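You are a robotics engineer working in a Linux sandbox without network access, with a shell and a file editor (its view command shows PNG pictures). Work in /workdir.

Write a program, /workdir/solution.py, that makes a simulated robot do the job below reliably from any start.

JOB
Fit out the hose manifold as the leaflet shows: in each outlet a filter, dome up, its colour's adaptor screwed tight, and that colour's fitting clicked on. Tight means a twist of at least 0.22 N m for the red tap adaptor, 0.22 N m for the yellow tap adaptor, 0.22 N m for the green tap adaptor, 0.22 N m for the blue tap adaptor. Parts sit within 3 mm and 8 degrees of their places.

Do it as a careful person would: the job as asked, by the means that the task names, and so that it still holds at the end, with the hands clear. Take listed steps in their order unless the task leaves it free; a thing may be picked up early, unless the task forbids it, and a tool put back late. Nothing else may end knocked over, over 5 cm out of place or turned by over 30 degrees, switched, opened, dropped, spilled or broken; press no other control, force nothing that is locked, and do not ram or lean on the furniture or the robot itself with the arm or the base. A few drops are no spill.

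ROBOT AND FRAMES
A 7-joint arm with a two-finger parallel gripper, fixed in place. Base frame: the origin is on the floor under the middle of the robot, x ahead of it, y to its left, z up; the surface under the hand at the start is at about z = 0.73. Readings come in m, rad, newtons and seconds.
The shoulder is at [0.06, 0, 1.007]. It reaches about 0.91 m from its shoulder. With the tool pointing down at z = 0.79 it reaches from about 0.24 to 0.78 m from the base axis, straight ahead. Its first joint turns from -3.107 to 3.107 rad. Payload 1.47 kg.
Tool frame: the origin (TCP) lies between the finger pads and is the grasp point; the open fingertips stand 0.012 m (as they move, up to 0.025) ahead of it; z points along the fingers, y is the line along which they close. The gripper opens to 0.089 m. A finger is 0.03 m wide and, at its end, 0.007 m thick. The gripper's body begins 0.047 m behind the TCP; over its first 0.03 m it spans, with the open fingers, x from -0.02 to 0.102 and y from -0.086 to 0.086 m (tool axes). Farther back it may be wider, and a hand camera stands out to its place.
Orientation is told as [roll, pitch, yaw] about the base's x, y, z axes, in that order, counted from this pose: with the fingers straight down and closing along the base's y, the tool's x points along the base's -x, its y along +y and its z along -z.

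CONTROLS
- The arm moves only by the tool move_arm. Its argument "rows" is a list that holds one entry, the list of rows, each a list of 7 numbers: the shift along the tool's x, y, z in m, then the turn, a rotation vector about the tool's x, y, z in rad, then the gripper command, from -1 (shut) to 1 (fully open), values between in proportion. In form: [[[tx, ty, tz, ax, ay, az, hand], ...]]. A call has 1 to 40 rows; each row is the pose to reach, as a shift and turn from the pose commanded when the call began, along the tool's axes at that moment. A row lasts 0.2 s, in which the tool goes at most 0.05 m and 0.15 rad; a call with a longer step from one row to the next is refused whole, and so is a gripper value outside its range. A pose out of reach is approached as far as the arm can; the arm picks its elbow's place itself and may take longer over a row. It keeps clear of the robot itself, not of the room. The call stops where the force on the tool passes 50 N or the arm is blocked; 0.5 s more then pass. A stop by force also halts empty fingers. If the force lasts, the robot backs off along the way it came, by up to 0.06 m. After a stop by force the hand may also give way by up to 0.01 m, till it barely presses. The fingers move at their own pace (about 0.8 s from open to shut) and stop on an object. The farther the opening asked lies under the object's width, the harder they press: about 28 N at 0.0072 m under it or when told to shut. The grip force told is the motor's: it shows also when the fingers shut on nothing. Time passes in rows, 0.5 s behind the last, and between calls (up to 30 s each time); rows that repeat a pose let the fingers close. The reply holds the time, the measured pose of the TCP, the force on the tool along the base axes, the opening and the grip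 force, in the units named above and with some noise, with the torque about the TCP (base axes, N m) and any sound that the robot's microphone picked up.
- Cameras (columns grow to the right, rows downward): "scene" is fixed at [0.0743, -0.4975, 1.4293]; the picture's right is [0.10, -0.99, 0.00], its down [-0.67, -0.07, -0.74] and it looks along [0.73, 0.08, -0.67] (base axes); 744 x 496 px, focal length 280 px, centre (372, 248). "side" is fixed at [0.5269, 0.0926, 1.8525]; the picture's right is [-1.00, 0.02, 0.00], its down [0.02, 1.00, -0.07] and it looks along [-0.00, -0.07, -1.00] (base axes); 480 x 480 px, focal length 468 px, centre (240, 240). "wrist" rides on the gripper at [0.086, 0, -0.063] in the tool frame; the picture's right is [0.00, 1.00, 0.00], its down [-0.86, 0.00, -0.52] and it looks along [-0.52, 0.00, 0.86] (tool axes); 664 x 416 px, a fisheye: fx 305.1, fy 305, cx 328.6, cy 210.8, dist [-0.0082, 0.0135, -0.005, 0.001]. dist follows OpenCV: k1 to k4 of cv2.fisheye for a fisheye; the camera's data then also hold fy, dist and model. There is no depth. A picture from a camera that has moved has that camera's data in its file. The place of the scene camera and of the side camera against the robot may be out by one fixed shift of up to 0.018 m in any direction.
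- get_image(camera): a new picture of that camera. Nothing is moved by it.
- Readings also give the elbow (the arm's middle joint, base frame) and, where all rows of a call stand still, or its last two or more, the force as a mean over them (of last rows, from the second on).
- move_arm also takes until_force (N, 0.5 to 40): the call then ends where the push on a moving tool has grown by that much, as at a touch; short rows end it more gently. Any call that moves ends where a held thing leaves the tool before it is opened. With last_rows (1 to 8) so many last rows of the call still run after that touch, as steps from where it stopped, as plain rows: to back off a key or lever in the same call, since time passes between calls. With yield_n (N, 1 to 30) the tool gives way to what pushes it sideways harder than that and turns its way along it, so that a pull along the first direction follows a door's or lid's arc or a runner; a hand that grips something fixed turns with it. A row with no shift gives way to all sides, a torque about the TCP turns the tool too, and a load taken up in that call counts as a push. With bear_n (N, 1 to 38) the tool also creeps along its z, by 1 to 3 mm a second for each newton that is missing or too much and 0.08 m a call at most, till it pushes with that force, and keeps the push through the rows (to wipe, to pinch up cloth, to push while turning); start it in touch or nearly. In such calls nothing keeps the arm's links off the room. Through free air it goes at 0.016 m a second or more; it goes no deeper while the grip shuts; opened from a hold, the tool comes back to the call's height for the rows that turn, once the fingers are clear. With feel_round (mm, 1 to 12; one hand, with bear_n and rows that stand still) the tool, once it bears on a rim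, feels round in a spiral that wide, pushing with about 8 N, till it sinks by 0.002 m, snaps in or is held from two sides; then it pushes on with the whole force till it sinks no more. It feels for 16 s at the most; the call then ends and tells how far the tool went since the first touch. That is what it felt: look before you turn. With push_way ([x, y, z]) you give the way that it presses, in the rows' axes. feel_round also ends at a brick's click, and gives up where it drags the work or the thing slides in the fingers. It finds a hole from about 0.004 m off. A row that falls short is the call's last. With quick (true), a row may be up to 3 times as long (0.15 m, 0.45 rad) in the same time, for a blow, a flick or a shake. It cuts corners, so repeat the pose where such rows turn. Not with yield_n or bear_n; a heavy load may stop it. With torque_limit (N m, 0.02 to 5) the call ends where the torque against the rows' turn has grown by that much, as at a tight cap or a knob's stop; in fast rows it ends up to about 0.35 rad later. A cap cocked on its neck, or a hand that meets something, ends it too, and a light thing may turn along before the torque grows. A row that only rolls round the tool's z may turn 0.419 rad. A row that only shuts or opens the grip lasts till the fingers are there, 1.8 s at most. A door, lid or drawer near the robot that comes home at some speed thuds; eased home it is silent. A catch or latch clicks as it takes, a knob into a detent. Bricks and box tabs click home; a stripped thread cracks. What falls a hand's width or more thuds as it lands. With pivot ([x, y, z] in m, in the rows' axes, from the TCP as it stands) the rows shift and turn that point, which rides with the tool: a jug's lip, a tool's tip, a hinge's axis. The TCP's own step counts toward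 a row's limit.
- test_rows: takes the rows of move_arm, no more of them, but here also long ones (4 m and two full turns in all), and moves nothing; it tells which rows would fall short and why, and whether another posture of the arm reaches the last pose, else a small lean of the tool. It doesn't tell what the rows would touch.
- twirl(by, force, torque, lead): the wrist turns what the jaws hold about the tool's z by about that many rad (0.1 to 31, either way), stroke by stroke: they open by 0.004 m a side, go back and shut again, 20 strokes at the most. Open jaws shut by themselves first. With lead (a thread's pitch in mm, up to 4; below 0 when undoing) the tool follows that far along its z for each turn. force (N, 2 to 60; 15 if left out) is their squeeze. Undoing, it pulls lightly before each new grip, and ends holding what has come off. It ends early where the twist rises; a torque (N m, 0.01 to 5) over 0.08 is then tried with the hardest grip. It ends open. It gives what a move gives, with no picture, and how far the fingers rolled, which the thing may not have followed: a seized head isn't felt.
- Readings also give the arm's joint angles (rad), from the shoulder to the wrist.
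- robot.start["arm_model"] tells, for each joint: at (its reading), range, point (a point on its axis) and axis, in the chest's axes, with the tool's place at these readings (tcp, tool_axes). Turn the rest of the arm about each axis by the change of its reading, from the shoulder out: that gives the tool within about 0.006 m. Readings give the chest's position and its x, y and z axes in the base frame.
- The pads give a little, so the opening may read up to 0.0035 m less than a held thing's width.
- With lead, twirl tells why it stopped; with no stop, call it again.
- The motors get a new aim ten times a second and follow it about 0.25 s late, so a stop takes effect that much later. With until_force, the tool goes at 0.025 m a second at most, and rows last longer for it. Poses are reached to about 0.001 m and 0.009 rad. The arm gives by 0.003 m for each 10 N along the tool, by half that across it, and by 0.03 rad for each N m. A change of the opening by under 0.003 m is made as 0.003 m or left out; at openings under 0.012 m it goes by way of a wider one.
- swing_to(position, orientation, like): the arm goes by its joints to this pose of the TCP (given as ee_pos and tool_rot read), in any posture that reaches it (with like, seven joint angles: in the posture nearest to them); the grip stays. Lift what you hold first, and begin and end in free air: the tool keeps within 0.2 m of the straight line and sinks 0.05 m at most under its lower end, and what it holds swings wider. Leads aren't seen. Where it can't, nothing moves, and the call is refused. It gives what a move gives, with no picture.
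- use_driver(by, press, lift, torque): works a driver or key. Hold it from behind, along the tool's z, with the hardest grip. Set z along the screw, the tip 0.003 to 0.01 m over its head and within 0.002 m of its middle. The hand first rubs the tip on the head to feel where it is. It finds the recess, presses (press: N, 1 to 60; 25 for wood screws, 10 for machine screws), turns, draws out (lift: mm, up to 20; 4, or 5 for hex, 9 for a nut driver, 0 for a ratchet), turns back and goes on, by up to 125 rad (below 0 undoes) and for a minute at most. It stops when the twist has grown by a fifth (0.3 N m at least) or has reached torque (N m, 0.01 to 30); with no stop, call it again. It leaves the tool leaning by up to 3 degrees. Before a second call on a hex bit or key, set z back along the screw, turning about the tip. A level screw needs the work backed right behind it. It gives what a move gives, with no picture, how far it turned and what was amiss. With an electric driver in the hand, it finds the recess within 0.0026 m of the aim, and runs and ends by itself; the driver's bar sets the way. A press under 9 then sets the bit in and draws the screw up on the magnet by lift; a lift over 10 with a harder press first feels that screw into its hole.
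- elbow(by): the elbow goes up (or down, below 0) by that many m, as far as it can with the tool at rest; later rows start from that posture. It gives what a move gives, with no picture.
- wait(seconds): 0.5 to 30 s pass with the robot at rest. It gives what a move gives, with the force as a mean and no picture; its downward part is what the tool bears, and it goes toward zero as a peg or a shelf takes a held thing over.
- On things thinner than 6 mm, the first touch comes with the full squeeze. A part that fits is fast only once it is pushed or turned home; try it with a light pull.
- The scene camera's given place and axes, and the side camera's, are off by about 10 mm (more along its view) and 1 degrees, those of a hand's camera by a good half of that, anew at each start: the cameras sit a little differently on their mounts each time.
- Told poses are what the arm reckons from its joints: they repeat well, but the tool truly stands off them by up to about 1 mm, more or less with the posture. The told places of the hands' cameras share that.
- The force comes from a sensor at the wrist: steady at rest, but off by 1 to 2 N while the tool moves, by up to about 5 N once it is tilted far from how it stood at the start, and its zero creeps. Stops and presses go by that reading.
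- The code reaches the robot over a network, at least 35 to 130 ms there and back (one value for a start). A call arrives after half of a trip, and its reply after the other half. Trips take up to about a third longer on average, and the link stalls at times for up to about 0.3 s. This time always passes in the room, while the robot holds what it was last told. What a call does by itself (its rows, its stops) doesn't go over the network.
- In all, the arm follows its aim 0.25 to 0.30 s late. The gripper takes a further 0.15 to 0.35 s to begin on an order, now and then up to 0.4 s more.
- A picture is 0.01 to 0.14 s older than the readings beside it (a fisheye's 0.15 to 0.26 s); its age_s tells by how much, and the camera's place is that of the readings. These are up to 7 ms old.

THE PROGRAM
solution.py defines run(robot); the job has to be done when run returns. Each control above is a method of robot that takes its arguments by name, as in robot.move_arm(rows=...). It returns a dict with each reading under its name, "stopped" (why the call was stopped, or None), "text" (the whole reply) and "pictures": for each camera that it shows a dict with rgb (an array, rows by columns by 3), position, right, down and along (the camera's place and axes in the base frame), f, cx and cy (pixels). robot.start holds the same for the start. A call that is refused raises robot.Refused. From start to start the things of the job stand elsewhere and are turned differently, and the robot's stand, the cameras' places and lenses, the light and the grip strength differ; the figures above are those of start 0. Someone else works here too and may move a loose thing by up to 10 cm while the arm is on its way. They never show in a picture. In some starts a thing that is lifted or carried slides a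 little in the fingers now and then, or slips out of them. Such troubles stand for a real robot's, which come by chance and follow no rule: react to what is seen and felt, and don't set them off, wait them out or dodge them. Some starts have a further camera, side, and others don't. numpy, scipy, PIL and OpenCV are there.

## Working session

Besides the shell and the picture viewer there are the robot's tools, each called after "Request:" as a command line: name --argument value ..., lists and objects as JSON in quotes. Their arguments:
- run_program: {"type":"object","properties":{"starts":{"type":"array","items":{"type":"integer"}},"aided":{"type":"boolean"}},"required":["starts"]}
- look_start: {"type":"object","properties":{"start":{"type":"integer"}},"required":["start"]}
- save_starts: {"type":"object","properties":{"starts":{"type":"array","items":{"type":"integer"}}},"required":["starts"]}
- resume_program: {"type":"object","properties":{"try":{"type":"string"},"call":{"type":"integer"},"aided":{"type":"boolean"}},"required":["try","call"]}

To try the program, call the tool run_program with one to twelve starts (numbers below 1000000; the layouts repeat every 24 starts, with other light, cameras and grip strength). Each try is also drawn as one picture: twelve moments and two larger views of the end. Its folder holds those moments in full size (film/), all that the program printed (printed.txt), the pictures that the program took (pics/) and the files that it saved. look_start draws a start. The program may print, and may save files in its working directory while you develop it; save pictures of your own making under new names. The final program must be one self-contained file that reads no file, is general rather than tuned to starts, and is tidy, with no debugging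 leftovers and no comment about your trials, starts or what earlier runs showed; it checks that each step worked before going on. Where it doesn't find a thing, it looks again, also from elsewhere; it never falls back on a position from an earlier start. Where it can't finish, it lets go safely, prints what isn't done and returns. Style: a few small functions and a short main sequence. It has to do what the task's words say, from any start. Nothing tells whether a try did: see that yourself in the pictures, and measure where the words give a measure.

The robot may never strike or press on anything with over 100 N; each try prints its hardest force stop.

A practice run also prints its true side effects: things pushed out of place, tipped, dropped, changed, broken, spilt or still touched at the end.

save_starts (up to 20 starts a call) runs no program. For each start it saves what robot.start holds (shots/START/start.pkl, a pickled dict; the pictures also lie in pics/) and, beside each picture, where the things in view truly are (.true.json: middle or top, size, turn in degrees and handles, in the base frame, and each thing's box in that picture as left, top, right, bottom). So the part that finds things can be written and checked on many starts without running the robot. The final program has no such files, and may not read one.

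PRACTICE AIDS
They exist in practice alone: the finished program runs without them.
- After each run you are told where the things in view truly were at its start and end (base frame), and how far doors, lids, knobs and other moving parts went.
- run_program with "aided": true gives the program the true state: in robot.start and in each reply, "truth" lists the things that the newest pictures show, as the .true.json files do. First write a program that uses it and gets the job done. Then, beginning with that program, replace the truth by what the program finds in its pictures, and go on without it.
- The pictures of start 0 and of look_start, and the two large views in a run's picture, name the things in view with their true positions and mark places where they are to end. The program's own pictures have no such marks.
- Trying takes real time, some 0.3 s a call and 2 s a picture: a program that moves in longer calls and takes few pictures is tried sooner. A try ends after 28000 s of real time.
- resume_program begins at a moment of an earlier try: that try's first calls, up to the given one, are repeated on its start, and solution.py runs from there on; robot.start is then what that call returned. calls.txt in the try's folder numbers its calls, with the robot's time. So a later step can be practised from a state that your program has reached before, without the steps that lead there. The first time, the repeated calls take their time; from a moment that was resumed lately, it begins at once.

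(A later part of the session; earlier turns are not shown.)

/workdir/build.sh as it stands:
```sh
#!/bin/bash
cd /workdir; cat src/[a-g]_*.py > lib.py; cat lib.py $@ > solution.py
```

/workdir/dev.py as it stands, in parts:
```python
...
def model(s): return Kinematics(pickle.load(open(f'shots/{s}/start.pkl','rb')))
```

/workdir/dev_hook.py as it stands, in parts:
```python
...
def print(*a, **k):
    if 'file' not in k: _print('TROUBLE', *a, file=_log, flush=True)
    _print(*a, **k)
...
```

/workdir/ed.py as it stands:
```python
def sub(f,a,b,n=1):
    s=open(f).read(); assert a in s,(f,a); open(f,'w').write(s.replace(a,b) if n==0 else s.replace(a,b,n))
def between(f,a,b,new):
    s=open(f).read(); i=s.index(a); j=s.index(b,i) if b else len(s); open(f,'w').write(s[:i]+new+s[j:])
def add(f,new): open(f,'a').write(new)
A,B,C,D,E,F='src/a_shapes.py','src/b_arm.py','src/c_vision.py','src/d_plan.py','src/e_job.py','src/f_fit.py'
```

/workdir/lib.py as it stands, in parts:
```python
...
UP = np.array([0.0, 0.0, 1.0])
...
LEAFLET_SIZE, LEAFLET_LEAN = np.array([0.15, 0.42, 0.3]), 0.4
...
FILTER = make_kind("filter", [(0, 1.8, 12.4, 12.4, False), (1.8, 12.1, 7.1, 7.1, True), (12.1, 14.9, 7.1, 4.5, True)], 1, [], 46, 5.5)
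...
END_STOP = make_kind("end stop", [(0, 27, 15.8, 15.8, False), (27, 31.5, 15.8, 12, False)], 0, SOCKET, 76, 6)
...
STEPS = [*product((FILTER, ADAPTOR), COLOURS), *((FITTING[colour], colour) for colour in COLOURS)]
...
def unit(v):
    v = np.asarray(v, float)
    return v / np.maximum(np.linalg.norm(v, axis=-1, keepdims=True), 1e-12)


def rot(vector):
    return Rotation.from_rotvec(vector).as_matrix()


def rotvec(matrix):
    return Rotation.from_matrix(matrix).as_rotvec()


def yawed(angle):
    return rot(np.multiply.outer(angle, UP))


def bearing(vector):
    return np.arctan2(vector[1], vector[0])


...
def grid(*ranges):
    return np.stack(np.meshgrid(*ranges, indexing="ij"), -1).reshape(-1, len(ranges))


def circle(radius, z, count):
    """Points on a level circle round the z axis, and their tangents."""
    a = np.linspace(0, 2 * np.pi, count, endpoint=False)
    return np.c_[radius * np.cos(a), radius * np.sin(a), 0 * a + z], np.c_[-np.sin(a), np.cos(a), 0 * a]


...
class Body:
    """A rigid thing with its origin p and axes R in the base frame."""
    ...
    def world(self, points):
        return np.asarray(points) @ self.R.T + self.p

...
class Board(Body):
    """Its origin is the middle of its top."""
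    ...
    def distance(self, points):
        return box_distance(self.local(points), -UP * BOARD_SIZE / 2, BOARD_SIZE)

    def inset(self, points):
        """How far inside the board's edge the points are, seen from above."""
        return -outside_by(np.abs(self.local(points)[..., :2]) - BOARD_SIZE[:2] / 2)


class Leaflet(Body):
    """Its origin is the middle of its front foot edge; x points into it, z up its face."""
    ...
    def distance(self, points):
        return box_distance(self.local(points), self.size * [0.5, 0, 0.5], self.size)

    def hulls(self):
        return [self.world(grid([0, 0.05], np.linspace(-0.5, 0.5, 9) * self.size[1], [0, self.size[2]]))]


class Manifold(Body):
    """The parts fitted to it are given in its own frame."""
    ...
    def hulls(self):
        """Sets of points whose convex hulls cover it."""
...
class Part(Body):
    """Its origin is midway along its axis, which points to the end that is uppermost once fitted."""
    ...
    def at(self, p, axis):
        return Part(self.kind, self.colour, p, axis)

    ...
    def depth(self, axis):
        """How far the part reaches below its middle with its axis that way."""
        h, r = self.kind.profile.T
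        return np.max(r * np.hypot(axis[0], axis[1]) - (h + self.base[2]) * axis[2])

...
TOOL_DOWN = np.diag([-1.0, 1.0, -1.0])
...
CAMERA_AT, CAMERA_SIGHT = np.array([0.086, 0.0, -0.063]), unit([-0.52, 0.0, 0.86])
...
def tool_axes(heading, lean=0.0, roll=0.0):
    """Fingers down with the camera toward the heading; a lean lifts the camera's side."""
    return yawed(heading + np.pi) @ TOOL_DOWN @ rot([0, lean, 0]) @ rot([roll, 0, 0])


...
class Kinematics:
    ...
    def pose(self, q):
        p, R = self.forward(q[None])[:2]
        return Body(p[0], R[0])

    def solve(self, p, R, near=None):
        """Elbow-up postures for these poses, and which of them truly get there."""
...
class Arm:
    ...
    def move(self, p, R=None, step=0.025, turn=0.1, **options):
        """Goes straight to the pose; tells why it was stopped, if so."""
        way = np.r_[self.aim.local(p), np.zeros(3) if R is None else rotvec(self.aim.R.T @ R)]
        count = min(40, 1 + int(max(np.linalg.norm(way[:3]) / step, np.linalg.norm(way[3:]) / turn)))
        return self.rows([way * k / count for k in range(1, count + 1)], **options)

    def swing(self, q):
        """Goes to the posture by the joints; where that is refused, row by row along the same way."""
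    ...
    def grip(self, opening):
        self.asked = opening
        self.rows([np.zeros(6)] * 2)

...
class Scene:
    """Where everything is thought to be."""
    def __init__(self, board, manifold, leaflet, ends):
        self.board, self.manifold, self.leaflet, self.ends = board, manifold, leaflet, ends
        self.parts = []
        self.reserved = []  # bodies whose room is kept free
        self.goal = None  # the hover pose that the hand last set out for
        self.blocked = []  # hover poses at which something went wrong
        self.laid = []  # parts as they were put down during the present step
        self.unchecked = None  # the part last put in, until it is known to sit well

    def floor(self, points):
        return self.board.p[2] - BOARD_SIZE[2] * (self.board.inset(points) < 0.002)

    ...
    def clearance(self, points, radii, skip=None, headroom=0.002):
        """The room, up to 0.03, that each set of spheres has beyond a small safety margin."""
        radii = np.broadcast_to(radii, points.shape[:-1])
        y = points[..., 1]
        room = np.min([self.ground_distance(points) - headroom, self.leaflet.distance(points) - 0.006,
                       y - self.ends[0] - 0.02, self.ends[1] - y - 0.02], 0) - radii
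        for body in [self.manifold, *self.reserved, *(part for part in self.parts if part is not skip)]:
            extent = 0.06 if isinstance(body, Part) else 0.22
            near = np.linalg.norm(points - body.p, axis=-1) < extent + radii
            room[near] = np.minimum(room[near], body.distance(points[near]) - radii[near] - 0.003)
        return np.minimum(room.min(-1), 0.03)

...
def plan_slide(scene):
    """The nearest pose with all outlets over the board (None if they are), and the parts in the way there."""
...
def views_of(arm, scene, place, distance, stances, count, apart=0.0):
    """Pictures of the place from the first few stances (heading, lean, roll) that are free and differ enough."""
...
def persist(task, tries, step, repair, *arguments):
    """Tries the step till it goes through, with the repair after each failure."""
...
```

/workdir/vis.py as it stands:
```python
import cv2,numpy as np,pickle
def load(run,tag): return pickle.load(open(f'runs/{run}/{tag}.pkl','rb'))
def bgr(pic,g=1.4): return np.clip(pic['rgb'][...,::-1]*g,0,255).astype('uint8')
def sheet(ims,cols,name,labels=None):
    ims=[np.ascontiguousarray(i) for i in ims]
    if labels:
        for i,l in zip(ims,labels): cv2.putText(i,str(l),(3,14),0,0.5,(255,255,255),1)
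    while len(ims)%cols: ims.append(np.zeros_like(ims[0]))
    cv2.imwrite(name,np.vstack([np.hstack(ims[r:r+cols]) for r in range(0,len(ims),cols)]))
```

```bash
cd /workdir && cat > sim.py <<'E'
"""Kinematic dry run of the planner on random layouts."""
import sys, pickle, time, glob
import lib
from lib import *
from dev import cp
np.set_printoptions(precision=3, suppress=True, linewidth=160)
class Refused(Exception): pass
class Fake:
    Refused=Refused
    def __init__(s,start): s.start=start
class SimArm(Arm):
    width=None
    def call(self, control, aim=None, **a):
        aim=aim or self.aim
        r=dict(self.reply); r['stopped']=None
        if control=='swing_to': q=np.array(a['like'])
        elif control=='move_arm':
            q=self.q
            if np.linalg.norm(aim.p-self.p)>1e-6 or np.linalg.norm(rotvec(aim.R.T@self.R))>1e-6:
                q,ok=self.model.solve(aim.p,aim.R,near=self.q); q=q[0]
                if not ok[0]:
                    e=np.linalg.norm(self.model.pose(q).p-aim.p)
                    if e>0.004: self.notes.append(f'short {e:.3f} in {sys._getframe(3).f_code.co_name}')
        else: q=self.q
        r['joint angles']=q; r['ee_pos']=aim.p; r['tool_rot']=Rotation.from_matrix(aim.R@TOOL_DOWN).as_euler('xyz')
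        if self.width is not None and self.asked>self.width: self.width=None
        r['gripper_width']=self.asked if self.width is None else self.width
        r['finger_force']=0 if self.width is None else 20
        r['mean force']=[0,0,0]
        self.reply,self.aim=r,aim; self.count+=1
        return r
    def look(self): self.looks+=1; return 'view'
def squeeze(arm,width): arm.width=width-0.0005; arm.grip(width-0.006); return True
def inspect(arm, scene, part):
    stances = [(bearing(part.p) + turn, lean, roll) for turn in (0, 0.6, -0.6, 1.3, -1.3)
               for lean, roll in ((0.5, 0.28), (0.5, -0.28), (0.15, 0), (0.8, 0.25), (0.8, -0.25), (0.5, 0))]
    views = views_of(arm, scene, part.p, 0.19, stances, 2, 0.4) or views_of(arm, scene, part.p, 0.28, stances, 2, 0.4)
    if len(views)<2: arm.notes.append(f'{len(views)} views of {part} {part.p}')
    if not views: return None
    scene.parts.remove(part); seen=settle(scene,part); scene.parts.insert(0,seen)
    return seen
def settle(scene,part):
    a=part.axis
    if a[2]>0.7: a=UP
    elif part.kind is FILTER: a=unit(a*[1,1,0])*np.sin(2.05)+UP*np.cos(2.05)
    else: a=unit(a*[1,1,0])
    return part.at([*part.p[:2],scene.floor(part.p)+part.depth(a)],a)
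def refine(body,views,*a,**k): return 1.0 if views else 0.0
def lower(arm,p,R,slow=0.007):
    arm.move(np.r_[p[:2],arm.p[2]],R); arm.move(p); return 0.0
_plan_move=plan_move
def plan_move(scene,model,part):
    r=_plan_move(scene,model,part); ARM.relays+=1
    if r is None: ARM.notes.append(f'no move for {part} {part.p} {part.axis}')
    return r
for k,v in dict(squeeze=squeeze,inspect=inspect,refine=refine,likeness=lambda *a:1.0,sight_held=lambda *a:False,lower=lower,press=lambda a:None,holds_fast=lambda a:True,
    twirl=lambda arm,angle,t:(True,20),find_manifold=lambda *a:None,find_parts=lambda scene,views:scene.parts,plan_move=plan_move).items(): setattr(lib,k,v)
def layout(seed):
    g=np.random.default_rng(seed); u=g.uniform
    yaw=np.radians(u(-6,6)); F=Body([u(.56,.65),u(-.09,.21),0.742],yawed(yaw))
    board=Board(F.p,yawed(yaw+np.pi/2))
    while True:
        m=Manifold(F.world([u(-.17,-.03),u(-.2,.31),0]),yawed(u(-np.pi,np.pi)))
        if .45<m.p[0]<.6 and board.inset(m.p)>-0.01: break
    lf=Leaflet(F.world([u(.19,.25),u(-.1,.1),-.012]),yawed(yaw)@rot([0,LEAFLET_LEAN,0]),.42)
    s=Scene(board,m,lf,F.p[1]+np.array([-.6,.6]))
    for kind,colour in STEPS:
        colour='black' if kind is FILTER else colour
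        while True:
            a=UP if kind in (FILTER,END_STOP) else yawed(u(0,7))[:,0]
            p=F.world([u(-.16,.22) if u()<.2 else u(-.08,.15),u(-.39,.39),0])
            part=settle(s,Part(kind,colour,p,a)); h=part.hulls()[0]
            if np.hypot(*p[:2])>.89 or m.distance(h).min()<.012 or lf.distance(h).min()<.015 or np.ptp(s.floor(h))>0: continue
            if all(np.linalg.norm(o.p-part.p)>.047 and o.distance(h).min()>.008 for o in s.parts): break
        s.parts.append(part)
    return s
def one(seed):
    global ARM
    start=pickle.load(open(f'shots/{seed%24}/start.pkl','rb'))
    ARM=arm=SimArm(Fake(start)); arm.notes=[]; arm.count=arm.looks=arm.relays=0
    scene=layout(seed); t=time.time(); done=0
    lib.print=lambda *a:arm.notes.append(' '.join(map(str,a)))
    R=tool_axes(0,.35); arm.swing(arm.model.solve([.42,.05,1.17]-R@CAMERA_AT,R)[0][0])
    try:
        for kind,colour in STEPS:
            persist(f'{kind.name}/{colour}',10,fit,put_right,arm,scene,kind,colour); done+=1
    except Trouble as e: arm.notes.append(str(e))
    print(seed,'OK' if done==12 else f'FAIL {done}','relays',arm.relays,'looks',arm.looks,round(time.time()-t),'s',list(dict.fromkeys(arm.notes))[:8],flush=True)
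    return arm,scene
if __name__=='__main__':
    for seed in range(*map(int,sys.argv[1:])): one(seed)
E
./build.sh dev_hook.py; OMP_NUM_THREADS=1 timeout 550 python3 sim.py 0 4
```

```text
0 OK relays 8 looks 108 5 s []
1 OK relays 10 looks 116 7 s []
2 OK relays 13 looks 124 9 s []
3 OK relays 10 looks 116 13 s []
```

```bash
cd /workdir && export OMP_NUM_THREADS=1 OPENBLAS_NUM_THREADS=1; (nohup python3 sim.py 4 404 2 > sim_a.txt 2>&1 &) ; (nohup python3 sim.py 5 404 2 > sim_b.txt 2>&1 &) ; sleep 560; cat sim_a.txt sim_b.txt | grep -v "OK.*\[\]" | cut -c1-420; cat sim_a.txt sim_b.txt | wc -l
```

```text
6 FAIL 0 relays 10 looks 47 8 s ['no move for blue coupler [0.529 0.201 0.758] [ 0.914  0.406 -0.   ]', 'filter/red: no way to take the blue coupler', 'no move for blue coupler [0.529 0.201 0.758] [0.914 0.406 0.   ]', '10 attempts at the filter/red failed']
8 OK relays 9 looks 107 9 s ['1 views of green end stop [0.645 0.311 0.758]']
102 OK relays 16 looks 135 22 s ['no move for blue adaptor [0.601 0.2   0.76 ] [-0.27  -0.963  0.   ]', 'no move for blue adaptor [0.601 0.2   0.76 ] [-0.27  -0.963 -0.   ]', 'filter/red: the manifold would not go onto the board']
17 FAIL 0 relays 14 looks 59 9 s ['no move for yellow adaptor [ 0.639 -0.124  0.76 ] [-0.765  0.644  0.   ]', 'no move for yellow adaptor [ 0.639 -0.124  0.76 ] [-0.765  0.644 -0.   ]', 'filter/red: no way to take the yellow adaptor', '10 attempts at the filter/red failed']
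47 FAIL 0 relays 12 looks 53 9 s ['no move for green adaptor [0.546 0.147 0.76 ] [0.952 0.306 0.   ]', 'filter/red: no way to take the green adaptor', 'no move for green adaptor [0.546 0.147 0.76 ] [ 0.952  0.306 -0.   ]', '10 attempts at the filter/red failed']
126
```

```bash
cd /workdir && cat > simdraw.py <<'E'
from sim import *
def drawscene(s,title=''):
    k=900; im=np.full((int(.62*k),int(1.0*k),3),255,np.uint8)
    def px(P): P=np.atleast_2d(P); return np.c_[(s.board.p[1]+.5-P[:,1])*k,(0.97-P[:,0])*k].round().astype(np.int32)
    def poly(P,c,fill=False):
        h=cv2.convexHull(px(P))
        cv2.fillConvexPoly(im,h,c) if fill else cv2.polylines(im,[h],True,c,1)
    poly(s.board.world(grid([-.4,.4],[-.16,.16],[0])),(150,200,230),True)
    poly(s.leaflet.hulls()[0],(100,100,100))
    for h in s.manifold.hulls(): poly(h,(0,100,140))
    t,way=plan_slide(s)
    if t is not None: poly(t.world(grid([-.162,.162],[-.045,.045],[0])),(255,0,255))
    C=dict(red=(0,0,255),yellow=(0,210,230),green=(0,160,0),blue=(255,0,0),black=(0,0,0))
    for p in s.parts:
        poly(p.hulls()[0],C[p.colour],True); cv2.circle(im,tuple(px(p.foot)[0]),3,(255,255,255),-1)
        if p in way: cv2.circle(im,tuple(px(p.p)[0]),30,(255,0,255),1)
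    cv2.putText(im,title,(10,20),0,.6,(0,0,0))
    return im
if __name__=='__main__':
    ims=[]
    for seed in map(int,sys.argv[1:]):
        arm,s=one(seed); ims.append(cv2.resize(np.hstack([drawscene(layout(seed),str(seed)),drawscene(s,'end')]),None,fx=.7,fy=.7,interpolation=cv2.INTER_AREA))
    cv2.imwrite('v/sim.png',np.vstack(ims))
E
OMP_NUM_THREADS=1 python3 simdraw.py 6 17 47 102 | cut -c1-100
```

```text
6 FAIL 0 relays 10 looks 47 8 s ['no move for blue coupler [0.529 0.201 0.758] [ 0.914  0.406 -0.   
17 FAIL 0 relays 14 looks 59 14 s ['no move for yellow adaptor [ 0.639 -0.124  0.76 ] [-0.765  0.644
47 FAIL 0 relays 12 looks 53 12 s ['no move for green adaptor [0.546 0.147 0.76 ] [0.952 0.306 0.   
102 OK relays 16 looks 135 19 s ['no move for blue adaptor [0.601 0.2   0.76 ] [-0.27  -0.963  0.   
```

View /workdir/v/sim.png

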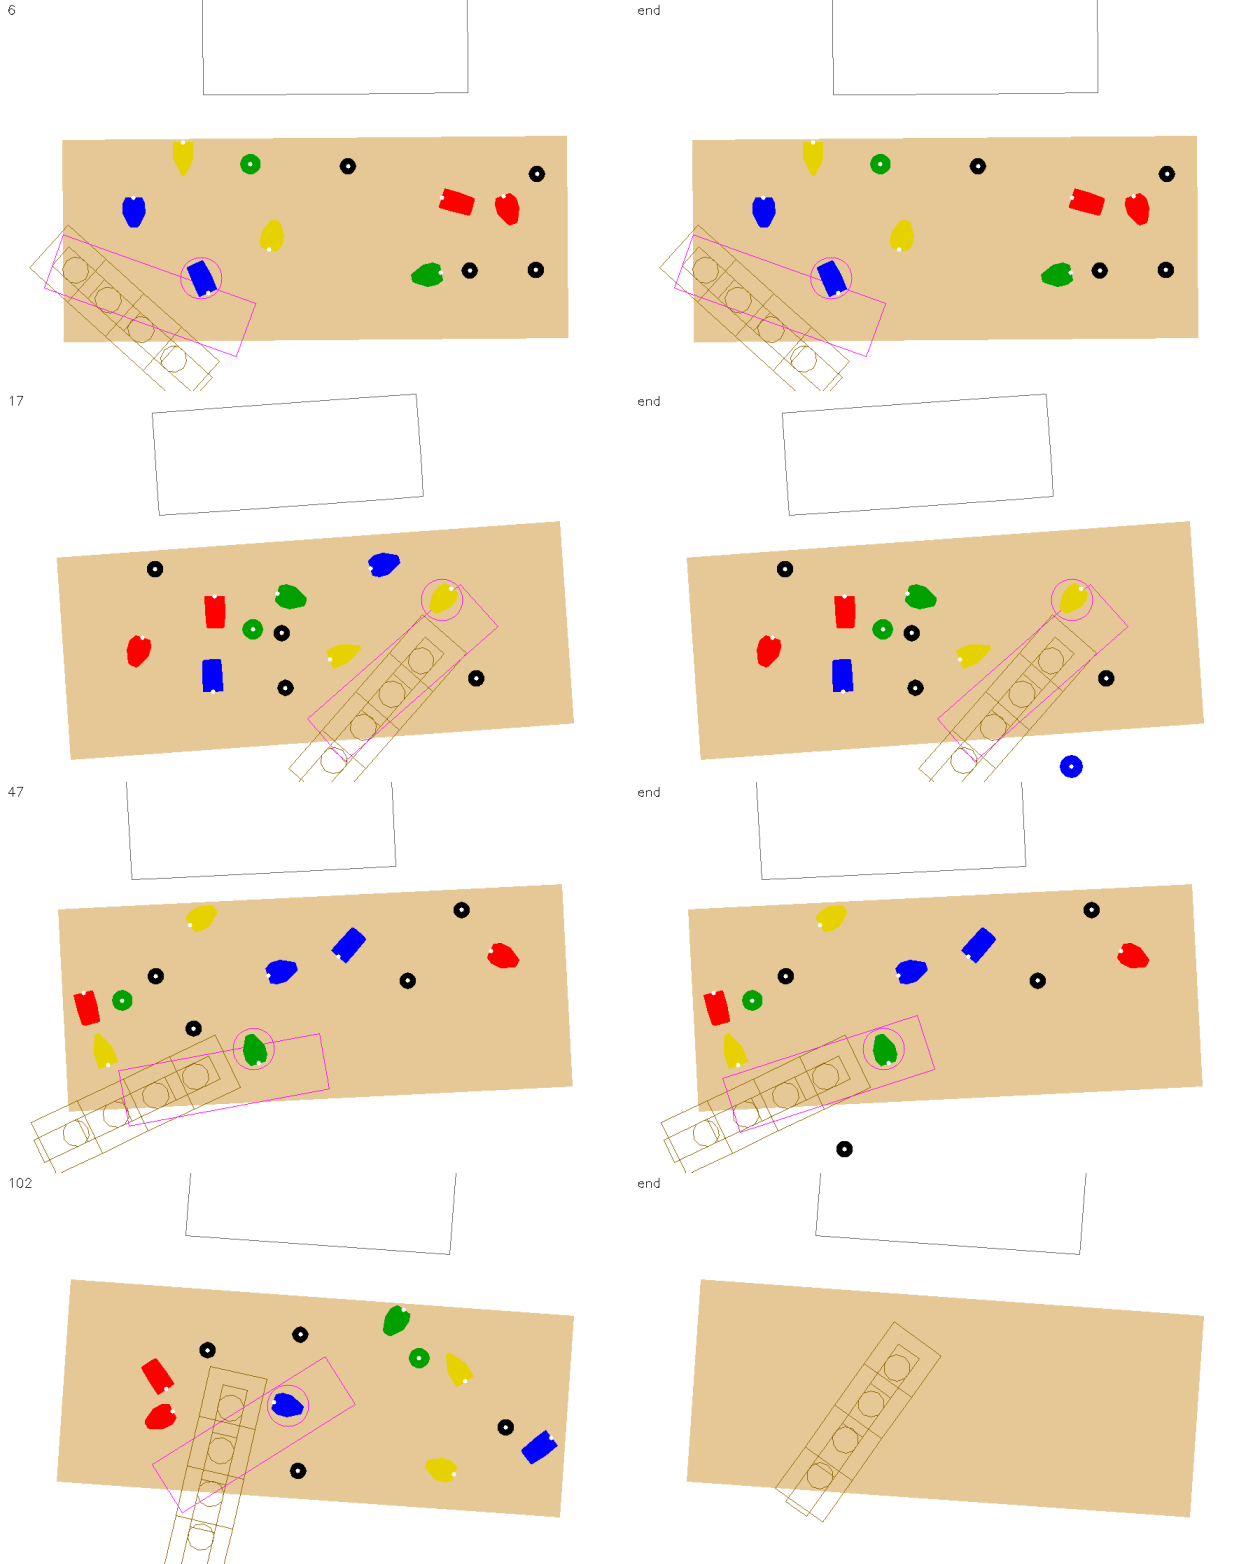

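```bash
cd /workdir && cat sim_a.txt sim_b.txt | grep -v "OK.*\[\]" | cut -c1-300; cat sim_a.txt sim_b.txt | wc -l; pkill -f sim.py; cat > e.py <<'E'
from ed import *
sub(D,"for body in [self.manifold, *self.reserved, *(part for part in self.parts if part is not skip)]:","for body in [self.manifold, *(part for part in self.parts if part is not skip)]:")
sub(D,"self.reserved = []  # bodies whose room is kept free","self.reserved = []  # bodies in whose room nothing may be put down")
E
python3 e.py; ./build.sh dev_hook.py; export OMP_NUM_THREADS=1 OPENBLAS_NUM_THREADS=1; (nohup python3 sim.py 0 800 2 > sim_a.txt 2>&1 &) ; (nohup python3 sim.py 1 800 2 > sim_b.txt 2>&1 &) ; sleep 540; cat sim_a.txt sim_b.txt | grep -v "OK.*\[\]" | cut -c1-420; cat sim_a.txt sim_b.txt | wc -l
```

```text
6 FAIL 0 relays 10 looks 47 8 s ['no move for blue coupler [0.529 0.201 0.758] [ 0.914  0.406 -0.   ]', 'filter/red: no way to take the blue coupler', 'no move for blue coupler [0.529 0.201 0.758] [0.914 0.406 0.   ]', '10 attempts at the filter/red failed']
8 OK relays 9 looks 107 9 s ['1 views of green end stop [0.645 0.311 0.758]']
102 OK relays 16 looks 135 22 s ['no move for blue adaptor [0.601 0.2   0.76 ] [-0.27  -0.963  0.   ]', 'no move for blue adaptor [0.601 0.2   0.76 ] [-0.27  -0.963 -0.   ]', 'filter/red: the manifold would not go onto the board']
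138 FAIL 0 relays 12 looks 53 11 s ['no move for yellow reducer [0.553 0.12  0.758] [0.976 0.219 0.   ]', 'filter/red: no way to take the yellow reducer', 'no move for yellow reducer [0.553 0.12  0.758] [ 0.976  0.219 -0.   ]', '10 attempts at the filter/red failed']
17 FAIL 0 relays 14 looks 59 9 s ['no move for yellow adaptor [ 0.639 -0.124  0.76 ] [-0.765  0.644  0.   ]', 'no move for yellow adaptor [ 0.639 -0.124  0.76 ] [-0.765  0.644 -0.   ]', 'filter/red: no way to take the yellow adaptor', '10 attempts at the filter/red failed']
47 FAIL 0 relays 12 looks 53 9 s ['no move for green adaptor [0.546 0.147 0.76 ] [0.952 0.306 0.   ]', 'filter/red: no way to take the green adaptor', 'no move for green adaptor [0.546 0.147 0.76 ] [ 0.952  0.306 -0.   ]', '10 attempts at the filter/red failed']
142
8 OK relays 9 looks 107 5 s ['1 views of green end stop [0.645 0.311 0.758]']
141
```

Request:
run_program --starts '[100,101,102,103,104,105,106,107,108,109,110,111]'

```text
start 100: the program ran to its end; ended at 1709 s after 783 calls; force stops 0; side effects: none; picture: runs/031_start100/film.png
truly, at the start (base frame, m): hose manifold middle [0.486, 0.046, 0.771], turned 128.0 degrees; filter washer middle [0.662, 0.195, 0.749], turned -85.0 degrees; filter washer middle [0.542, -0.18, 0.749], turned 107.0 degrees; filter washer middle [0.602, -0.16, 0.749], turned 109.0 degrees; filter washer middle [0.688, -0.297, 0.749], turned -152.0 degrees; red tap adaptor middle [0.767, -0.092, 0.76], turned -132.0 degrees; red hose coupler middle [0.755, 0.3, 0.758], turned 152.0 degrees; yellow tap adaptor middle [0.733, 0.025, 0.76], turned -119.0 degrees; yellow drip reducer middle [0.627, -0.31, 0.758], turned -168.0 degrees; green tap adaptor middle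 [0.635, -0.229, 0.76], turned -138.0 degrees; green end stop middle [0.752, 0.193, 0.758], turned -48.0 degrees; blue tap adaptor middle [0.56, 0.279, 0.76], turned -152.0 degrees; blue hose coupler middle [0.661, -0.047, 0.758], turned 56.0 degrees; hose manifold board middle [0.635, 0.056, 0.736], turned -91.0 degrees
truly, at the end (base frame, m): hose manifold middle [0.532, 0.046, 0.771], turned 101.0 degrees; filter washer middle [0.525, 0.083, 0.795], turned -89.0 degrees; filter washer middle [0.553, -0.054, 0.795], turned 136.0 degrees; filter washer middle [0.539, 0.015, 0.795], turned 136.0 degrees; filter washer middle [0.511, 0.152, 0.795], turned -114.0 degrees; red tap adaptor middle [0.553, -0.054, 0.814], turned 65.0 degrees; red hose coupler middle [0.553, -0.054, 0.842], turned 124.0 degrees; yellow tap adaptor middle [0.539, 0.014, 0.814], turned 69.0 degrees; yellow drip reducer middle [0.539, 0.014, 0.843], turned -98.0 degrees; green tap adaptor middle [0.525, 0.083, 0.814], turned 84.0 degrees; green end stop middle [0.525, 0.083, 0.833], turned -48.0 degrees; blue tap adaptor middle [0.511, 0.151, 0.814], turned -102.0 degrees; blue hose coupler middle [0.511, 0.151, 0.842], turned 102.0 degrees; hose manifold board middle [0.635, 0.056, 0.736], turned -91.0 degrees
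All four outlets are fitted out.

start 101: the program ran to its end; ended at 1878 s after 853 calls; force stops 0; side effects: none; picture: runs/031_start101/film.png
truly, at the start (base frame, m): hose manifold middle [0.468, -0.016, 0.77], turned -33.0 degrees; filter washer middle [0.727, 0.11, 0.749], turned -159.0 degrees; filter washer middle [0.685, -0.302, 0.749], turned -32.0 degrees; filter washer middle [0.726, 0.191, 0.749], turned -77.0 degrees; filter washer middle [0.74, 0.056, 0.749], turned 179.0 degrees; red tap adaptor middle [0.541, -0.223, 0.76], turned 174.0 degrees; red hose coupler middle [0.684, 0.336, 0.758], turned -140.0 degrees; yellow tap adaptor middle [0.622, 0.272, 0.76], turned 163.0 degrees; yellow drip reducer middle [0.726, -0.388, 0.758], turned -1.0 degrees; green tap adaptor middle [0.678, -0.005, 0.76], turned -160.0 degrees; green end stop middle [0.568, 0.247, 0.758], turned -66.0 degrees; blue tap adaptor middle [0.734, -0.06, 0.76], turned 92.0 degrees; blue hose coupler middle [0.596, -0.301, 0.758], turned -156.0 degrees
truly, at the end (base frame, m): hose manifold middle [0.548, 0.004, 0.771], turned -69.0 degrees; filter washer middle [0.511, 0.101, 0.795], turned -148.0 degrees; filter washer middle [0.56, -0.03, 0.795], turned -169.0 degrees; filter washer middle [0.585, -0.095, 0.795], turned 107.0 degrees; filter washer middle [0.535, 0.035, 0.795], turned 46.0 degrees; red tap adaptor middle [0.511, 0.1, 0.814], turned 148.0 degrees; red hose coupler middle [0.511, 0.1, 0.842], turned -29.0 degrees; yellow tap adaptor middle [0.536, 0.035, 0.814], turned -108.0 degrees; yellow drip reducer middle [0.536, 0.035, 0.843], turned -107.0 degrees; green tap adaptor middle [0.561, -0.03, 0.814], turned -82.0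 degrees; green end stop middle [0.561, -0.03, 0.833], turned 111.0 degrees; blue tap adaptor middle [0.586, -0.096, 0.814], turned 75.0 degrees; blue hose coupler middle [0.586, -0.096, 0.842], turned -59.0 degrees; hose manifold board middle [0.638, -0.015, 0.736], turned -90.0 degrees
coupler of the red outlet: the red coupler has moved
All four outlets are fitted out.

start 102: the program ran to its end; ended at 2088 s after 978 calls; force stops 0; side effects: none; picture: runs/031_start102/film.png
truly, at the start (base frame, m): hose manifold middle [0.482, 0.198, 0.771], turned -124.0 degrees; filter washer middle [0.714, 0.258, 0.749], turned -146.0 degrees; filter washer middle [0.565, 0.513, 0.749], turned 6.0 degrees; filter washer middle [0.642, -0.121, 0.749], turned -122.0 degrees; filter washer middle [0.709, -0.089, 0.749], turned -113.0 degrees; red tap adaptor middle [0.808, -0.199, 0.748], turned 148.0 degrees; red hose coupler middle [0.557, 0.444, 0.758], turned 156.0 degrees; yellow tap adaptor middle [0.702, 0.319, 0.76], turned -152.0 degrees; yellow drip reducer middle [0.679, 0.047, 0.758], turned 173.0 degrees; green tap adaptor middle [0.727, -0.027, 0.76], turned -159.0 degrees; green end stop middle [0.723, 0.549, 0.758], turned -30.0 degrees; blue tap adaptor middle [0.685, 0.167, 0.76], turned 169.0 degrees; blue hose coupler middle [0.538, -0.028, 0.758], turned 40.0 degrees; hose manifold board middle [0.592, 0.2, 0.736], turned -90.0 degrees
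truly, at the end (base frame, m): hose manifold middle [0.52, 0.196, 0.771], turned -117.0 degrees; filter washer middle [0.503, 0.162, 0.795], turned -16.0 degrees; filter washer middle [0.471, 0.1, 0.795], turned 117.0 degrees; filter washer middle [0.567, 0.287, 0.795], turned 38.0 degrees; filter washer middle [0.536, 0.225, 0.795], turned 48.0 degrees; red tap adaptor middle [0.567, 0.287, 0.814], turned 168.0 degrees; red hose coupler middle [0.567, 0.287, 0.842], turned -18.0 degrees; yellow tap adaptor middle [0.535, 0.225, 0.814], turned 23.0 degrees; yellow drip reducer middle [0.535, 0.225, 0.843], turned -8.0 degrees; green tap adaptor middle [0.503, 0.163, 0.814], turned 61.0 degrees; green end stop middle [0.503, 0.163, 0.833], turned 81.0 degrees; blue tap adaptor middle [0.471, 0.101, 0.814], turned 101.0 degrees; blue hose coupler middle [0.471, 0.101, 0.842], turned 96.0 degrees; hose manifold board middle [0.592, 0.2, 0.736], turned -90.0 degrees
adaptor of the red outlet: a move was stopped: stopped in row 13: the held thing left the tool; the commanded pose is now the measured one
reducer of the yellow outlet: the yellow reducer has shifted in the fingers
All four outlets are fitted out.

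start 103: the program ran to its end; ended at 1791 s after 838 calls; force stops 0; side effects: none; picture: runs/031_start103/film.png
truly, at the start (base frame, m): hose manifold middle [0.523, 0.262, 0.771], turned -105.0 degrees; filter washer middle [0.74, 0.141, 0.749], turned 47.0 degrees; filter washer middle [0.665, 0.402, 0.749], turned 61.0 degrees; filter washer middle [0.568, -0.169, 0.749], turned 101.0 degrees; filter washer middle [0.504, 0.035, 0.749], turned 151.0 degrees; red tap adaptor middle [0.705, -0.064, 0.76], turned -118.0 degrees; red hose coupler middle [0.721, 0.461, 0.758], turned 117.0 degrees; yellow tap adaptor middle [0.615, 0.059, 0.76], turned 78.0 degrees; yellow drip reducer middle [0.558, 0.04, 0.758], turned -141.0 degrees; green tap adaptor middle [0.699, -0.193, 0.76], turned 101.0 degrees; green end stop middle [0.658, 0.256, 0.758], turned 114.0 degrees; blue tap adaptor middle [0.729, 0.196, 0.76], turned 114.0 degrees; blue hose coupler middle [0.501, -0.076, 0.758], turned -177.0 degrees; hose manifold board middle [0.614, 0.119, 0.736], turned -93.0 degrees
truly, at the end (base frame, m): hose manifold middle [0.522, 0.262, 0.771], turned -105.0 degrees; filter washer middle [0.513, 0.226, 0.795], turned -161.0 degrees; filter washer middle [0.494, 0.158, 0.795], turned -160.0 degrees; filter washer middle [0.531, 0.294, 0.795], turned -72.0 degrees; filter washer middle [0.549, 0.361, 0.795], turned -49.0 degrees; red tap adaptor middle [0.548, 0.361, 0.814], turned -123.0 degrees; red hose coupler middle [0.548, 0.361, 0.842], turned 85.0 degrees; yellow tap adaptor middle [0.53, 0.293, 0.814], turned -164.0 degrees; yellow drip reducer middle [0.53, 0.293, 0.843], turned -87.0 degrees; green tap adaptor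 middle [0.512, 0.226, 0.814], turned 173.0 degrees; green end stop middle [0.512, 0.226, 0.833], turned -101.0 degrees; blue tap adaptor middle [0.494, 0.158, 0.814], turned 73.0 degrees; blue hose coupler middle [0.494, 0.158, 0.842], turned -120.0 degrees; hose manifold board middle [0.614, 0.119, 0.736], turned -93.0 degrees
filter of the yellow outlet: the filter is not at its place
adaptor of the green outlet: the green adaptor has shifted in the fingers
All four outlets are fitted out.

start 104: the program ran to its end; ended at 1687 s after 762 calls; force stops 0; side effects: none; picture: runs/031_start104/film.png
truly, at the start (base frame, m): hose manifold middle [0.503, 0.197, 0.771], turned -92.0 degrees; filter washer middle [0.516, 0.482, 0.749], turned 18.0 degrees; filter washer middle [0.571, 0.105, 0.749], turned 77.0 degrees; filter washer middle [0.497, 0.395, 0.749], turned -8.0 degrees; filter washer middle [0.687, 0.053, 0.749], turned 26.0 degrees; red tap adaptor middle [0.521, -0.026, 0.76], turned -143.0 degrees; red hose coupler middle [0.645, 0.241, 0.758], turned 162.0 degrees; yellow tap adaptor middle [0.701, 0.209, 0.76], turned -158.0 degrees; yellow drip reducer middle [0.697, -0.15, 0.758], turned 141.0 degrees; green tap adaptor middle [0.491, -0.089, 0.76], turned -109.0 degrees; green end stop middle [0.645, 0.446, 0.758], turned 14.0 degrees; blue tap adaptor middle [0.73, 0.446, 0.76], turned 129.0 degrees; blue hose coupler middle [0.696, 0.127, 0.758], turned 41.0 degrees; hose manifold board middle [0.572, 0.193, 0.736], turned -92.0 degrees
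truly, at the end (base frame, m): hose manifold middle [0.503, 0.197, 0.771], turned -92.0 degrees; filter washer middle [0.499, 0.089, 0.795], turned 151.0 degrees; filter washer middle [0.507, 0.299, 0.795], turned -102.0 degrees; filter washer middle [0.505, 0.23, 0.795], turned 100.0 degrees; filter washer middle [0.502, 0.16, 0.795], turned -161.0 degrees; red tap adaptor middle [0.507, 0.3, 0.814], turned -114.0 degrees; red hose coupler middle [0.507, 0.3, 0.842], turned -74.0 degrees; yellow tap adaptor middle [0.504, 0.23, 0.814], turned -93.0 degrees; yellow drip reducer middle [0.504, 0.23, 0.843], turned 88.0 degrees; green tap adaptor middle [0.501, 0.16, 0.814], turned 122.0 degrees; green end stop middle [0.501, 0.16, 0.833], turned 165.0 degrees; blue tap adaptor middle [0.498, 0.09, 0.814], turned 66.0 degrees; blue hose coupler middle [0.498, 0.09, 0.842], turned 113.0 degrees; hose manifold board middle [0.573, 0.193, 0.736], turned -92.0 degrees
All four outlets are fitted out.

start 105: the program ran to its end; ended at 1536 s after 717 calls; force stops 0; side effects: none; picture: runs/031_start105/film.png
truly, at the start (base frame, m): hose manifold middle [0.477, -0.01, 0.771], turned 62.0 degrees; filter washer middle [0.684, 0.049, 0.749], turned -76.0 degrees; filter washer middle [0.602, -0.253, 0.749], turned -96.0 degrees; filter washer middle [0.65, -0.053, 0.749], turned 92.0 degrees; filter washer middle [0.59, -0.421, 0.749], turned 26.0 degrees; red tap adaptor middle [0.549, -0.264, 0.76], turned 103.0 degrees; red hose coupler middle [0.76, 0.293, 0.758], turned 129.0 degrees; yellow tap adaptor middle [0.756, 0.196, 0.76], turned -165.0 degrees; yellow drip reducer middle [0.735, -0.396, 0.758], turned -94.0 degrees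; green tap adaptor middle [0.722, -0.011, 0.76], turned 149.0 degrees; green end stop middle [0.701, 0.103, 0.758], turned -81.0 degrees; blue tap adaptor middle [0.701, -0.131, 0.76], turned -100.0 degrees; blue hose coupler middle [0.707, -0.227, 0.758], turned -74.0 degrees
truly, at the end (base frame, m): hose manifold middle [0.511, -0.011, 0.771], turned 70.0 degrees; filter washer middle [0.524, 0.024, 0.795], turned -98.0 degrees; filter washer middle [0.5, -0.042, 0.795], turned -107.0 degrees; filter washer middle [0.476, -0.107, 0.795], turned 80.0 degrees; filter washer middle [0.548, 0.09, 0.795], turned 38.0 degrees; red tap adaptor middle [0.476, -0.108, 0.814], turned -145.0 degrees; red hose coupler middle [0.476, -0.108, 0.842], turned 61.0 degrees; yellow tap adaptor middle [0.5, -0.042, 0.814], turned 60.0 degrees; yellow drip reducer middle [0.5, -0.042, 0.843], turned 54.0 degrees; green tap adaptor middle [0.524, 0.024, 0.814], turned -144.0 degrees; green end stop middle [0.524, 0.024, 0.833], turned -109.0 degrees; blue tap adaptor middle [0.548, 0.089, 0.814], turned -124.0 degrees; blue hose coupler middle [0.548, 0.089, 0.842], turned 37.0 degrees; hose manifold board middle [0.604, -0.073, 0.736], turned -93.0 degrees
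All four outlets are fitted out.

start 106: the program ran to its end; ended at 1780 s after 840 calls; force stops 0; side effects: none; picture: runs/031_start106/film.png
truly, at the start (base frame, m): hose manifold middle [0.558, 0.032, 0.771], turned -92.0 degrees; filter washer middle [0.642, 0.381, 0.749], turned 157.0 degrees; filter washer middle [0.477, 0.117, 0.749], turned -106.0 degrees; filter washer middle [0.559, 0.236, 0.749], turned 65.0 degrees; filter washer middle [0.603, -0.287, 0.749], turned 124.0 degrees; red tap adaptor middle [0.654, -0.036, 0.76], turned -108.0 degrees; red hose coupler middle [0.714, 0.32, 0.758], turned 149.0 degrees; yellow tap adaptor middle [0.644, 0.287, 0.76], turned 113.0 degrees; yellow drip reducer middle [0.778, -0.342, 0.758], turned 147.0 degrees; green tap adaptor middle [0.767, 0.147, 0.76], turned 132.0 degrees; green end stop middle [0.665, 0.151, 0.758], turned 108.0 degrees; blue tap adaptor middle [0.655, 0.024, 0.76], turned -130.0 degrees; blue hose coupler middle [0.645, -0.119, 0.758], turned -68.0 degrees; hose manifold board middle [0.628, 0.028, 0.736], turned -92.0 degrees
truly, at the end (base frame, m): hose manifold middle [0.556, 0.032, 0.771], turned -91.0 degrees; filter washer middle [0.556, -0.005, 0.795], turned 124.0 degrees; filter washer middle [0.558, 0.134, 0.795], turned 57.0 degrees; filter washer middle [0.554, -0.075, 0.795], turned 33.0 degrees; filter washer middle [0.557, 0.065, 0.795], turned 146.0 degrees; red tap adaptor middle [0.559, 0.135, 0.814], turned 81.0 degrees; red hose coupler middle [0.559, 0.135, 0.842], turned -75.0 degrees; yellow tap adaptor middle [0.557, 0.065, 0.814], turned 84.0 degrees; yellow drip reducer middle [0.557, 0.065, 0.843], turned -94.0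 degrees; green tap adaptor middle [0.555, -0.005, 0.814], turned -118.0 degrees; green end stop middle [0.555, -0.005, 0.833], turned 94.0 degrees; blue tap adaptor middle [0.554, -0.075, 0.814], turned -109.0 degrees; blue hose coupler middle [0.554, -0.075, 0.842], turned 94.0 degrees; hose manifold board middle [0.628, 0.028, 0.736], turned -92.0 degrees
filter of the yellow outlet: the fingers stopped at 0.0084 instead of 0.0142
All four outlets are fitted out.

start 107: the program ran to its end; ended at 1911 s after 885 calls; force stops 0; side effects: none; picture: runs/031_start107/film.png
truly, at the start (base frame, m): hose manifold middle [0.473, -0.102, 0.771], turned -26.0 degrees; filter washer middle [0.715, 0.062, 0.749], turned -113.0 degrees; filter washer middle [0.686, 0.258, 0.749], turned -149.0 degrees; filter washer middle [0.646, -0.417, 0.749], turned 52.0 degrees; filter washer middle [0.809, -0.32, 0.737], turned 56.0 degrees; red tap adaptor middle [0.676, -0.155, 0.76], turned 116.0 degrees; red hose coupler middle [0.716, 0.2, 0.758], turned 83.0 degrees; yellow tap adaptor middle [0.568, 0.161, 0.76], turned 95.0 degrees; yellow drip reducer middle [0.756, -0.122, 0.758], turned -177.0 degrees; green tap adaptor middle [0.581, -0.371, 0.76], turned 140.0 degrees; green end stop middle [0.618, 0.266, 0.758], turned -145.0 degrees; blue tap adaptor middle [0.746, -0.022, 0.76], turned 104.0 degrees; blue hose coupler middle [0.554, -0.286, 0.758], turned 96.0 degrees
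truly, at the end (base frame, m): hose manifold middle [0.502, -0.044, 0.771], turned -80.0 degrees; filter washer middle [0.484, 0.057, 0.795], turned -111.0 degrees; filter washer middle [0.496, -0.011, 0.795], turned -158.0 degrees; filter washer middle [0.508, -0.081, 0.795], turned -90.0 degrees; filter washer middle [0.521, -0.15, 0.795], turned -179.0 degrees; red tap adaptor middle [0.485, 0.058, 0.814], turned 104.0 degrees; red hose coupler middle [0.485, 0.058, 0.842], turned 59.0 degrees; yellow tap adaptor middle [0.497, -0.011, 0.814], turned -63.0 degrees; yellow drip reducer middle [0.497, -0.011, 0.843], turned 111.0 degrees; green tap adaptor middle [0.509, -0.08, 0.814], turned -70.0 degrees; green end stop middle [0.509, -0.08, 0.833], turned 21.0 degrees; blue tap adaptor middle [0.521, -0.149, 0.814], turned -76.0 degrees; blue hose coupler middle [0.521, -0.149, 0.842], turned 77.0 degrees; hose manifold board middle [0.631, -0.069, 0.736], turned -89.0 degrees
filter of the blue outlet: the fingers stopped at 0.0209 instead of 0.0142
filter of the blue outlet: the filter has moved
All four outlets are fitted out.

start 108: the program ran to its end; ended at 1699 s after 789 calls; force stops 0; side effects: none; picture: runs/031_start108/film.png
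truly, at the start (base frame, m): hose manifold middle [0.503, -0.009, 0.771], turned 105.0 degrees; filter washer middle [0.663, 0.229, 0.749], turned 136.0 degrees; filter washer middle [0.743, -0.11, 0.749], turned -79.0 degrees; filter washer middle [0.787, -0.349, 0.744], turned -126.0 degrees; filter washer middle [0.582, -0.294, 0.749], turned -91.0 degrees; red tap adaptor middle [0.727, -0.209, 0.76], turned 146.0 degrees; red hose coupler middle [0.662, 0.056, 0.758], turned 81.0 degrees; yellow tap adaptor middle [0.763, 0.155, 0.76], turned 57.0 degrees; yellow drip reducer middle [0.526, -0.282, 0.758], turned -140.0 degrees; green tap adaptor middle [0.739, 0.019, 0.76], turned 154.0 degrees; green end stop middle [0.662, 0.306, 0.758], turned 42.0 degrees; blue tap adaptor middle [0.653, -0.11, 0.76], turned 109.0 degrees; blue hose coupler middle [0.629, -0.31, 0.758], turned 100.0 degrees; hose manifold board middle [0.625, -0.067, 0.736], turned -91.0 degrees
truly, at the end (base frame, m): hose manifold middle [0.52, -0.007, 0.771], turned 99.0 degrees; filter washer middle [0.526, -0.039, 0.795], turned 128.0 degrees; filter washer middle [0.514, 0.03, 0.795], turned -26.0 degrees; filter washer middle [0.503, 0.099, 0.795], turned -47.0 degrees; filter washer middle [0.537, -0.109, 0.795], turned -52.0 degrees; red tap adaptor middle [0.537, -0.109, 0.814], turned 79.0 degrees; red hose coupler middle [0.537, -0.109, 0.842], turned -92.0 degrees; yellow tap adaptor middle [0.525, -0.04, 0.814], turned 48.0 degrees; yellow drip reducer middle [0.525, -0.04, 0.843], turned -76.0 degrees; green tap adaptor middle [0.514, 0.029, 0.814], turned 77.0 degrees; green end stop middle [0.514, 0.029, 0.833], turned 27.0 degrees; blue tap adaptor middle [0.502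, 0.098, 0.814], turned -115.0 degrees; blue hose coupler middle [0.502, 0.098, 0.842], turned 117.0 degrees; hose manifold board middle [0.625, -0.067, 0.736], turned -91.0 degrees
All four outlets are fitted out.

start 109: the program ran to its end; ended at 1666 s after 747 calls; force stops 0; side effects: none; picture: runs/031_start109/film.png
truly, at the start (base frame, m): hose manifold middle [0.491, -0.162, 0.771], turned -96.0 degrees; filter washer middle [0.624, 0.248, 0.749], turned 82.0 degrees; filter washer middle [0.65, 0.009, 0.749], turned -127.0 degrees; filter washer middle [0.654, 0.058, 0.749], turned -114.0 degrees; filter washer middle [0.725, 0.05, 0.749], turned -97.0 degrees; red tap adaptor middle [0.658, -0.137, 0.76], turned 128.0 degrees; red hose coupler middle [0.667, 0.343, 0.758], turned -111.0 degrees; yellow tap adaptor middle [0.489, 0.048, 0.76], turned -60.0 degrees; yellow drip reducer middle [0.639, -0.304, 0.758], turned 137.0 degrees; green tap adaptor middle [0.706, -0.248, 0.76], turned -104.0 degrees; green end stop middle [0.568, 0.091, 0.758], turned -43.0 degrees; blue tap adaptor middle [0.514, 0.204, 0.76], turned 125.0 degrees; blue hose coupler middle [0.76, -0.338, 0.752], turned 53.0 degrees; hose manifold board middle [0.575, -0.005, 0.736], turned -89.0 degrees
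truly, at the end (base frame, m): hose manifold middle [0.49, -0.161, 0.771], turned -96.0 degrees; filter washer middle [0.486, -0.198, 0.795], turned -128.0 degrees; filter washer middle [0.501, -0.059, 0.795], turned -130.0 degrees; filter washer middle [0.493, -0.128, 0.795], turned -128.0 degrees; filter washer middle [0.479, -0.267, 0.795], turned 73.0 degrees; red tap adaptor middle [0.501, -0.059, 0.814], turned 59.0 degrees; red hose coupler middle [0.501, -0.059, 0.842], turned 105.0 degrees; yellow tap adaptor middle [0.493, -0.128, 0.814], turned 30.0 degrees; yellow drip reducer middle [0.493, -0.128, 0.843], turned 91.0 degrees; green tap adaptor middle [0.486, -0.198, 0.814], turned -102.0 degrees; green end stop middle [0.486, -0.198, 0.833], turned 122.0 degrees; blue tap adaptor middle [0.479, -0.267, 0.814], turned 175.0 degrees; blue hose coupler middle [0.479, -0.267, 0.842], turned -82.0 degrees; hose manifold board middle [0.575, -0.005, 0.736], turned -89.0 degrees
All four outlets are fitted out.

start 110: the program ran to its end; ended at 1958 s after 954 calls; force stops 0; side effects: none; picture: runs/031_start110/film.png
truly, at the start (base frame, m): hose manifold middle [0.465, -0.065, 0.771], turned -159.0 degrees; filter washer middle [0.471, 0.091, 0.749], turned -131.0 degrees; filter washer middle [0.66, 0.347, 0.749], turned -51.0 degrees; filter washer middle [0.693, -0.165, 0.749], turned 114.0 degrees; filter washer middle [0.743, -0.044, 0.749], turned 93.0 degrees; red tap adaptor middle [0.837, -0.256, 0.747], turned -22.0 degrees; red hose coupler middle [0.692, 0.079, 0.758], turned 121.0 degrees; yellow tap adaptor middle [0.724, 0.274, 0.76], turned 106.0 degrees; yellow drip reducer middle [0.575, -0.344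, 0.758], turned -130.0 degrees; green tap adaptor middle [0.76, -0.201, 0.76], turned -119.0 degrees; green end stop middle [0.58, 0.097, 0.758], turned -46.0 degrees; blue tap adaptor middle [0.536, 0.215, 0.76], turned 154.0 degrees; blue hose coupler middle [0.573, -0.263, 0.758], turned -141.0 degrees
truly, at the end (base frame, m): hose manifold middle [0.569, -0.104, 0.771], turned -129.0 degrees; filter washer middle [0.635, -0.024, 0.795], turned -5.0 degrees; filter washer middle [0.502, -0.186, 0.795], turned 62.0 degrees; filter washer middle [0.59, -0.078, 0.795], turned -95.0 degrees; filter washer middle [0.546, -0.132, 0.795], turned -120.0 degrees; red tap adaptor middle [0.634, -0.024, 0.814], turned -7.0 degrees; red hose coupler middle [0.634, -0.024, 0.842], turned 12.0 degrees; yellow tap adaptor middle [0.59, -0.078, 0.814], turned -77.0 degrees; yellow drip reducer middle [0.59, -0.078, 0.843], turned 76.0 degrees; green tap adaptor middle [0.546, -0.132, 0.814], turned 55.0 degrees; green end stop middle [0.546, -0.132, 0.833], turned 85.0 degrees; blue tap adaptor middle [0.501, -0.187, 0.814], turned 32.0 degrees; blue hose coupler middle [0.501, -0.187, 0.842], turned 101.0 degrees; hose manifold board middle [0.619, -0.019, 0.736], turned -88.0 degrees
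All four outlets are fitted out.

start 111: the program ran to its end; ended at 1724 s after 836 calls; force stops 0; side effects: none; picture: runs/031_start111/film.png
truly, at the start (base frame, m): hose manifold middle [0.556, 0.053, 0.771], turned -89.0 degrees; filter washer middle [0.715, -0.113, 0.749], turned 132.0 degrees; filter washer middle [0.661, 0.243, 0.749], turned -174.0 degrees; filter washer middle [0.767, -0.044, 0.749], turned 92.0 degrees; filter washer middle [0.467, 0.08, 0.749], turned -35.0 degrees; red tap adaptor middle [0.733, 0.045, 0.76], turned 144.0 degrees; red hose coupler middle [0.723, 0.211, 0.758], turned 99.0 degrees; yellow tap adaptor middle [0.647, 0.343, 0.76], turned -146.0 degrees; yellow drip reducer middle [0.552, -0.194, 0.758], turned -103.0 degrees; green tap adaptor middle [0.741, -0.294, 0.76], turned -177.0 degrees; green end stop middle [0.567, 0.375, 0.758], turned 39.0 degrees; blue tap adaptor middle [0.752, 0.369, 0.76], turned 125.0 degrees; blue hose coupler middle [0.569, -0.25, 0.758], turned -2.0 degrees; hose manifold board middle [0.626, 0.051, 0.736], turned -89.0 degrees
truly, at the end (base frame, m): hose manifold middle [0.555, 0.053, 0.771], turned -89.0 degrees; filter washer middle [0.556, 0.015, 0.795], turned 145.0 degrees; filter washer middle [0.555, 0.085, 0.795], turned 169.0 degrees; filter washer middle [0.557, -0.054, 0.795], turned 155.0 degrees; filter washer middle [0.554, 0.156, 0.795], turned 135.0 degrees; red tap adaptor middle [0.554, 0.156, 0.814], turned 51.0 degrees; red hose coupler middle [0.554, 0.156, 0.842], turned -117.0 degrees; yellow tap adaptor middle [0.555, 0.086, 0.814], turned 81.0 degrees; yellow drip reducer middle [0.555, 0.086, 0.843], turned 128.0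 degrees; green tap adaptor middle [0.556, 0.016, 0.814], turned -132.0 degrees; green end stop middle [0.556, 0.016, 0.833], turned 171.0 degrees; blue tap adaptor middle [0.556, -0.054, 0.814], turned -143.0 degrees; blue hose coupler middle [0.556, -0.054, 0.842], turned 72.0 degrees; hose manifold board middle [0.626, 0.051, 0.736], turned -89.0 degrees
end stop of the green outlet: the green end stop has shifted in the fingers
All four outlets are fitted out.
```

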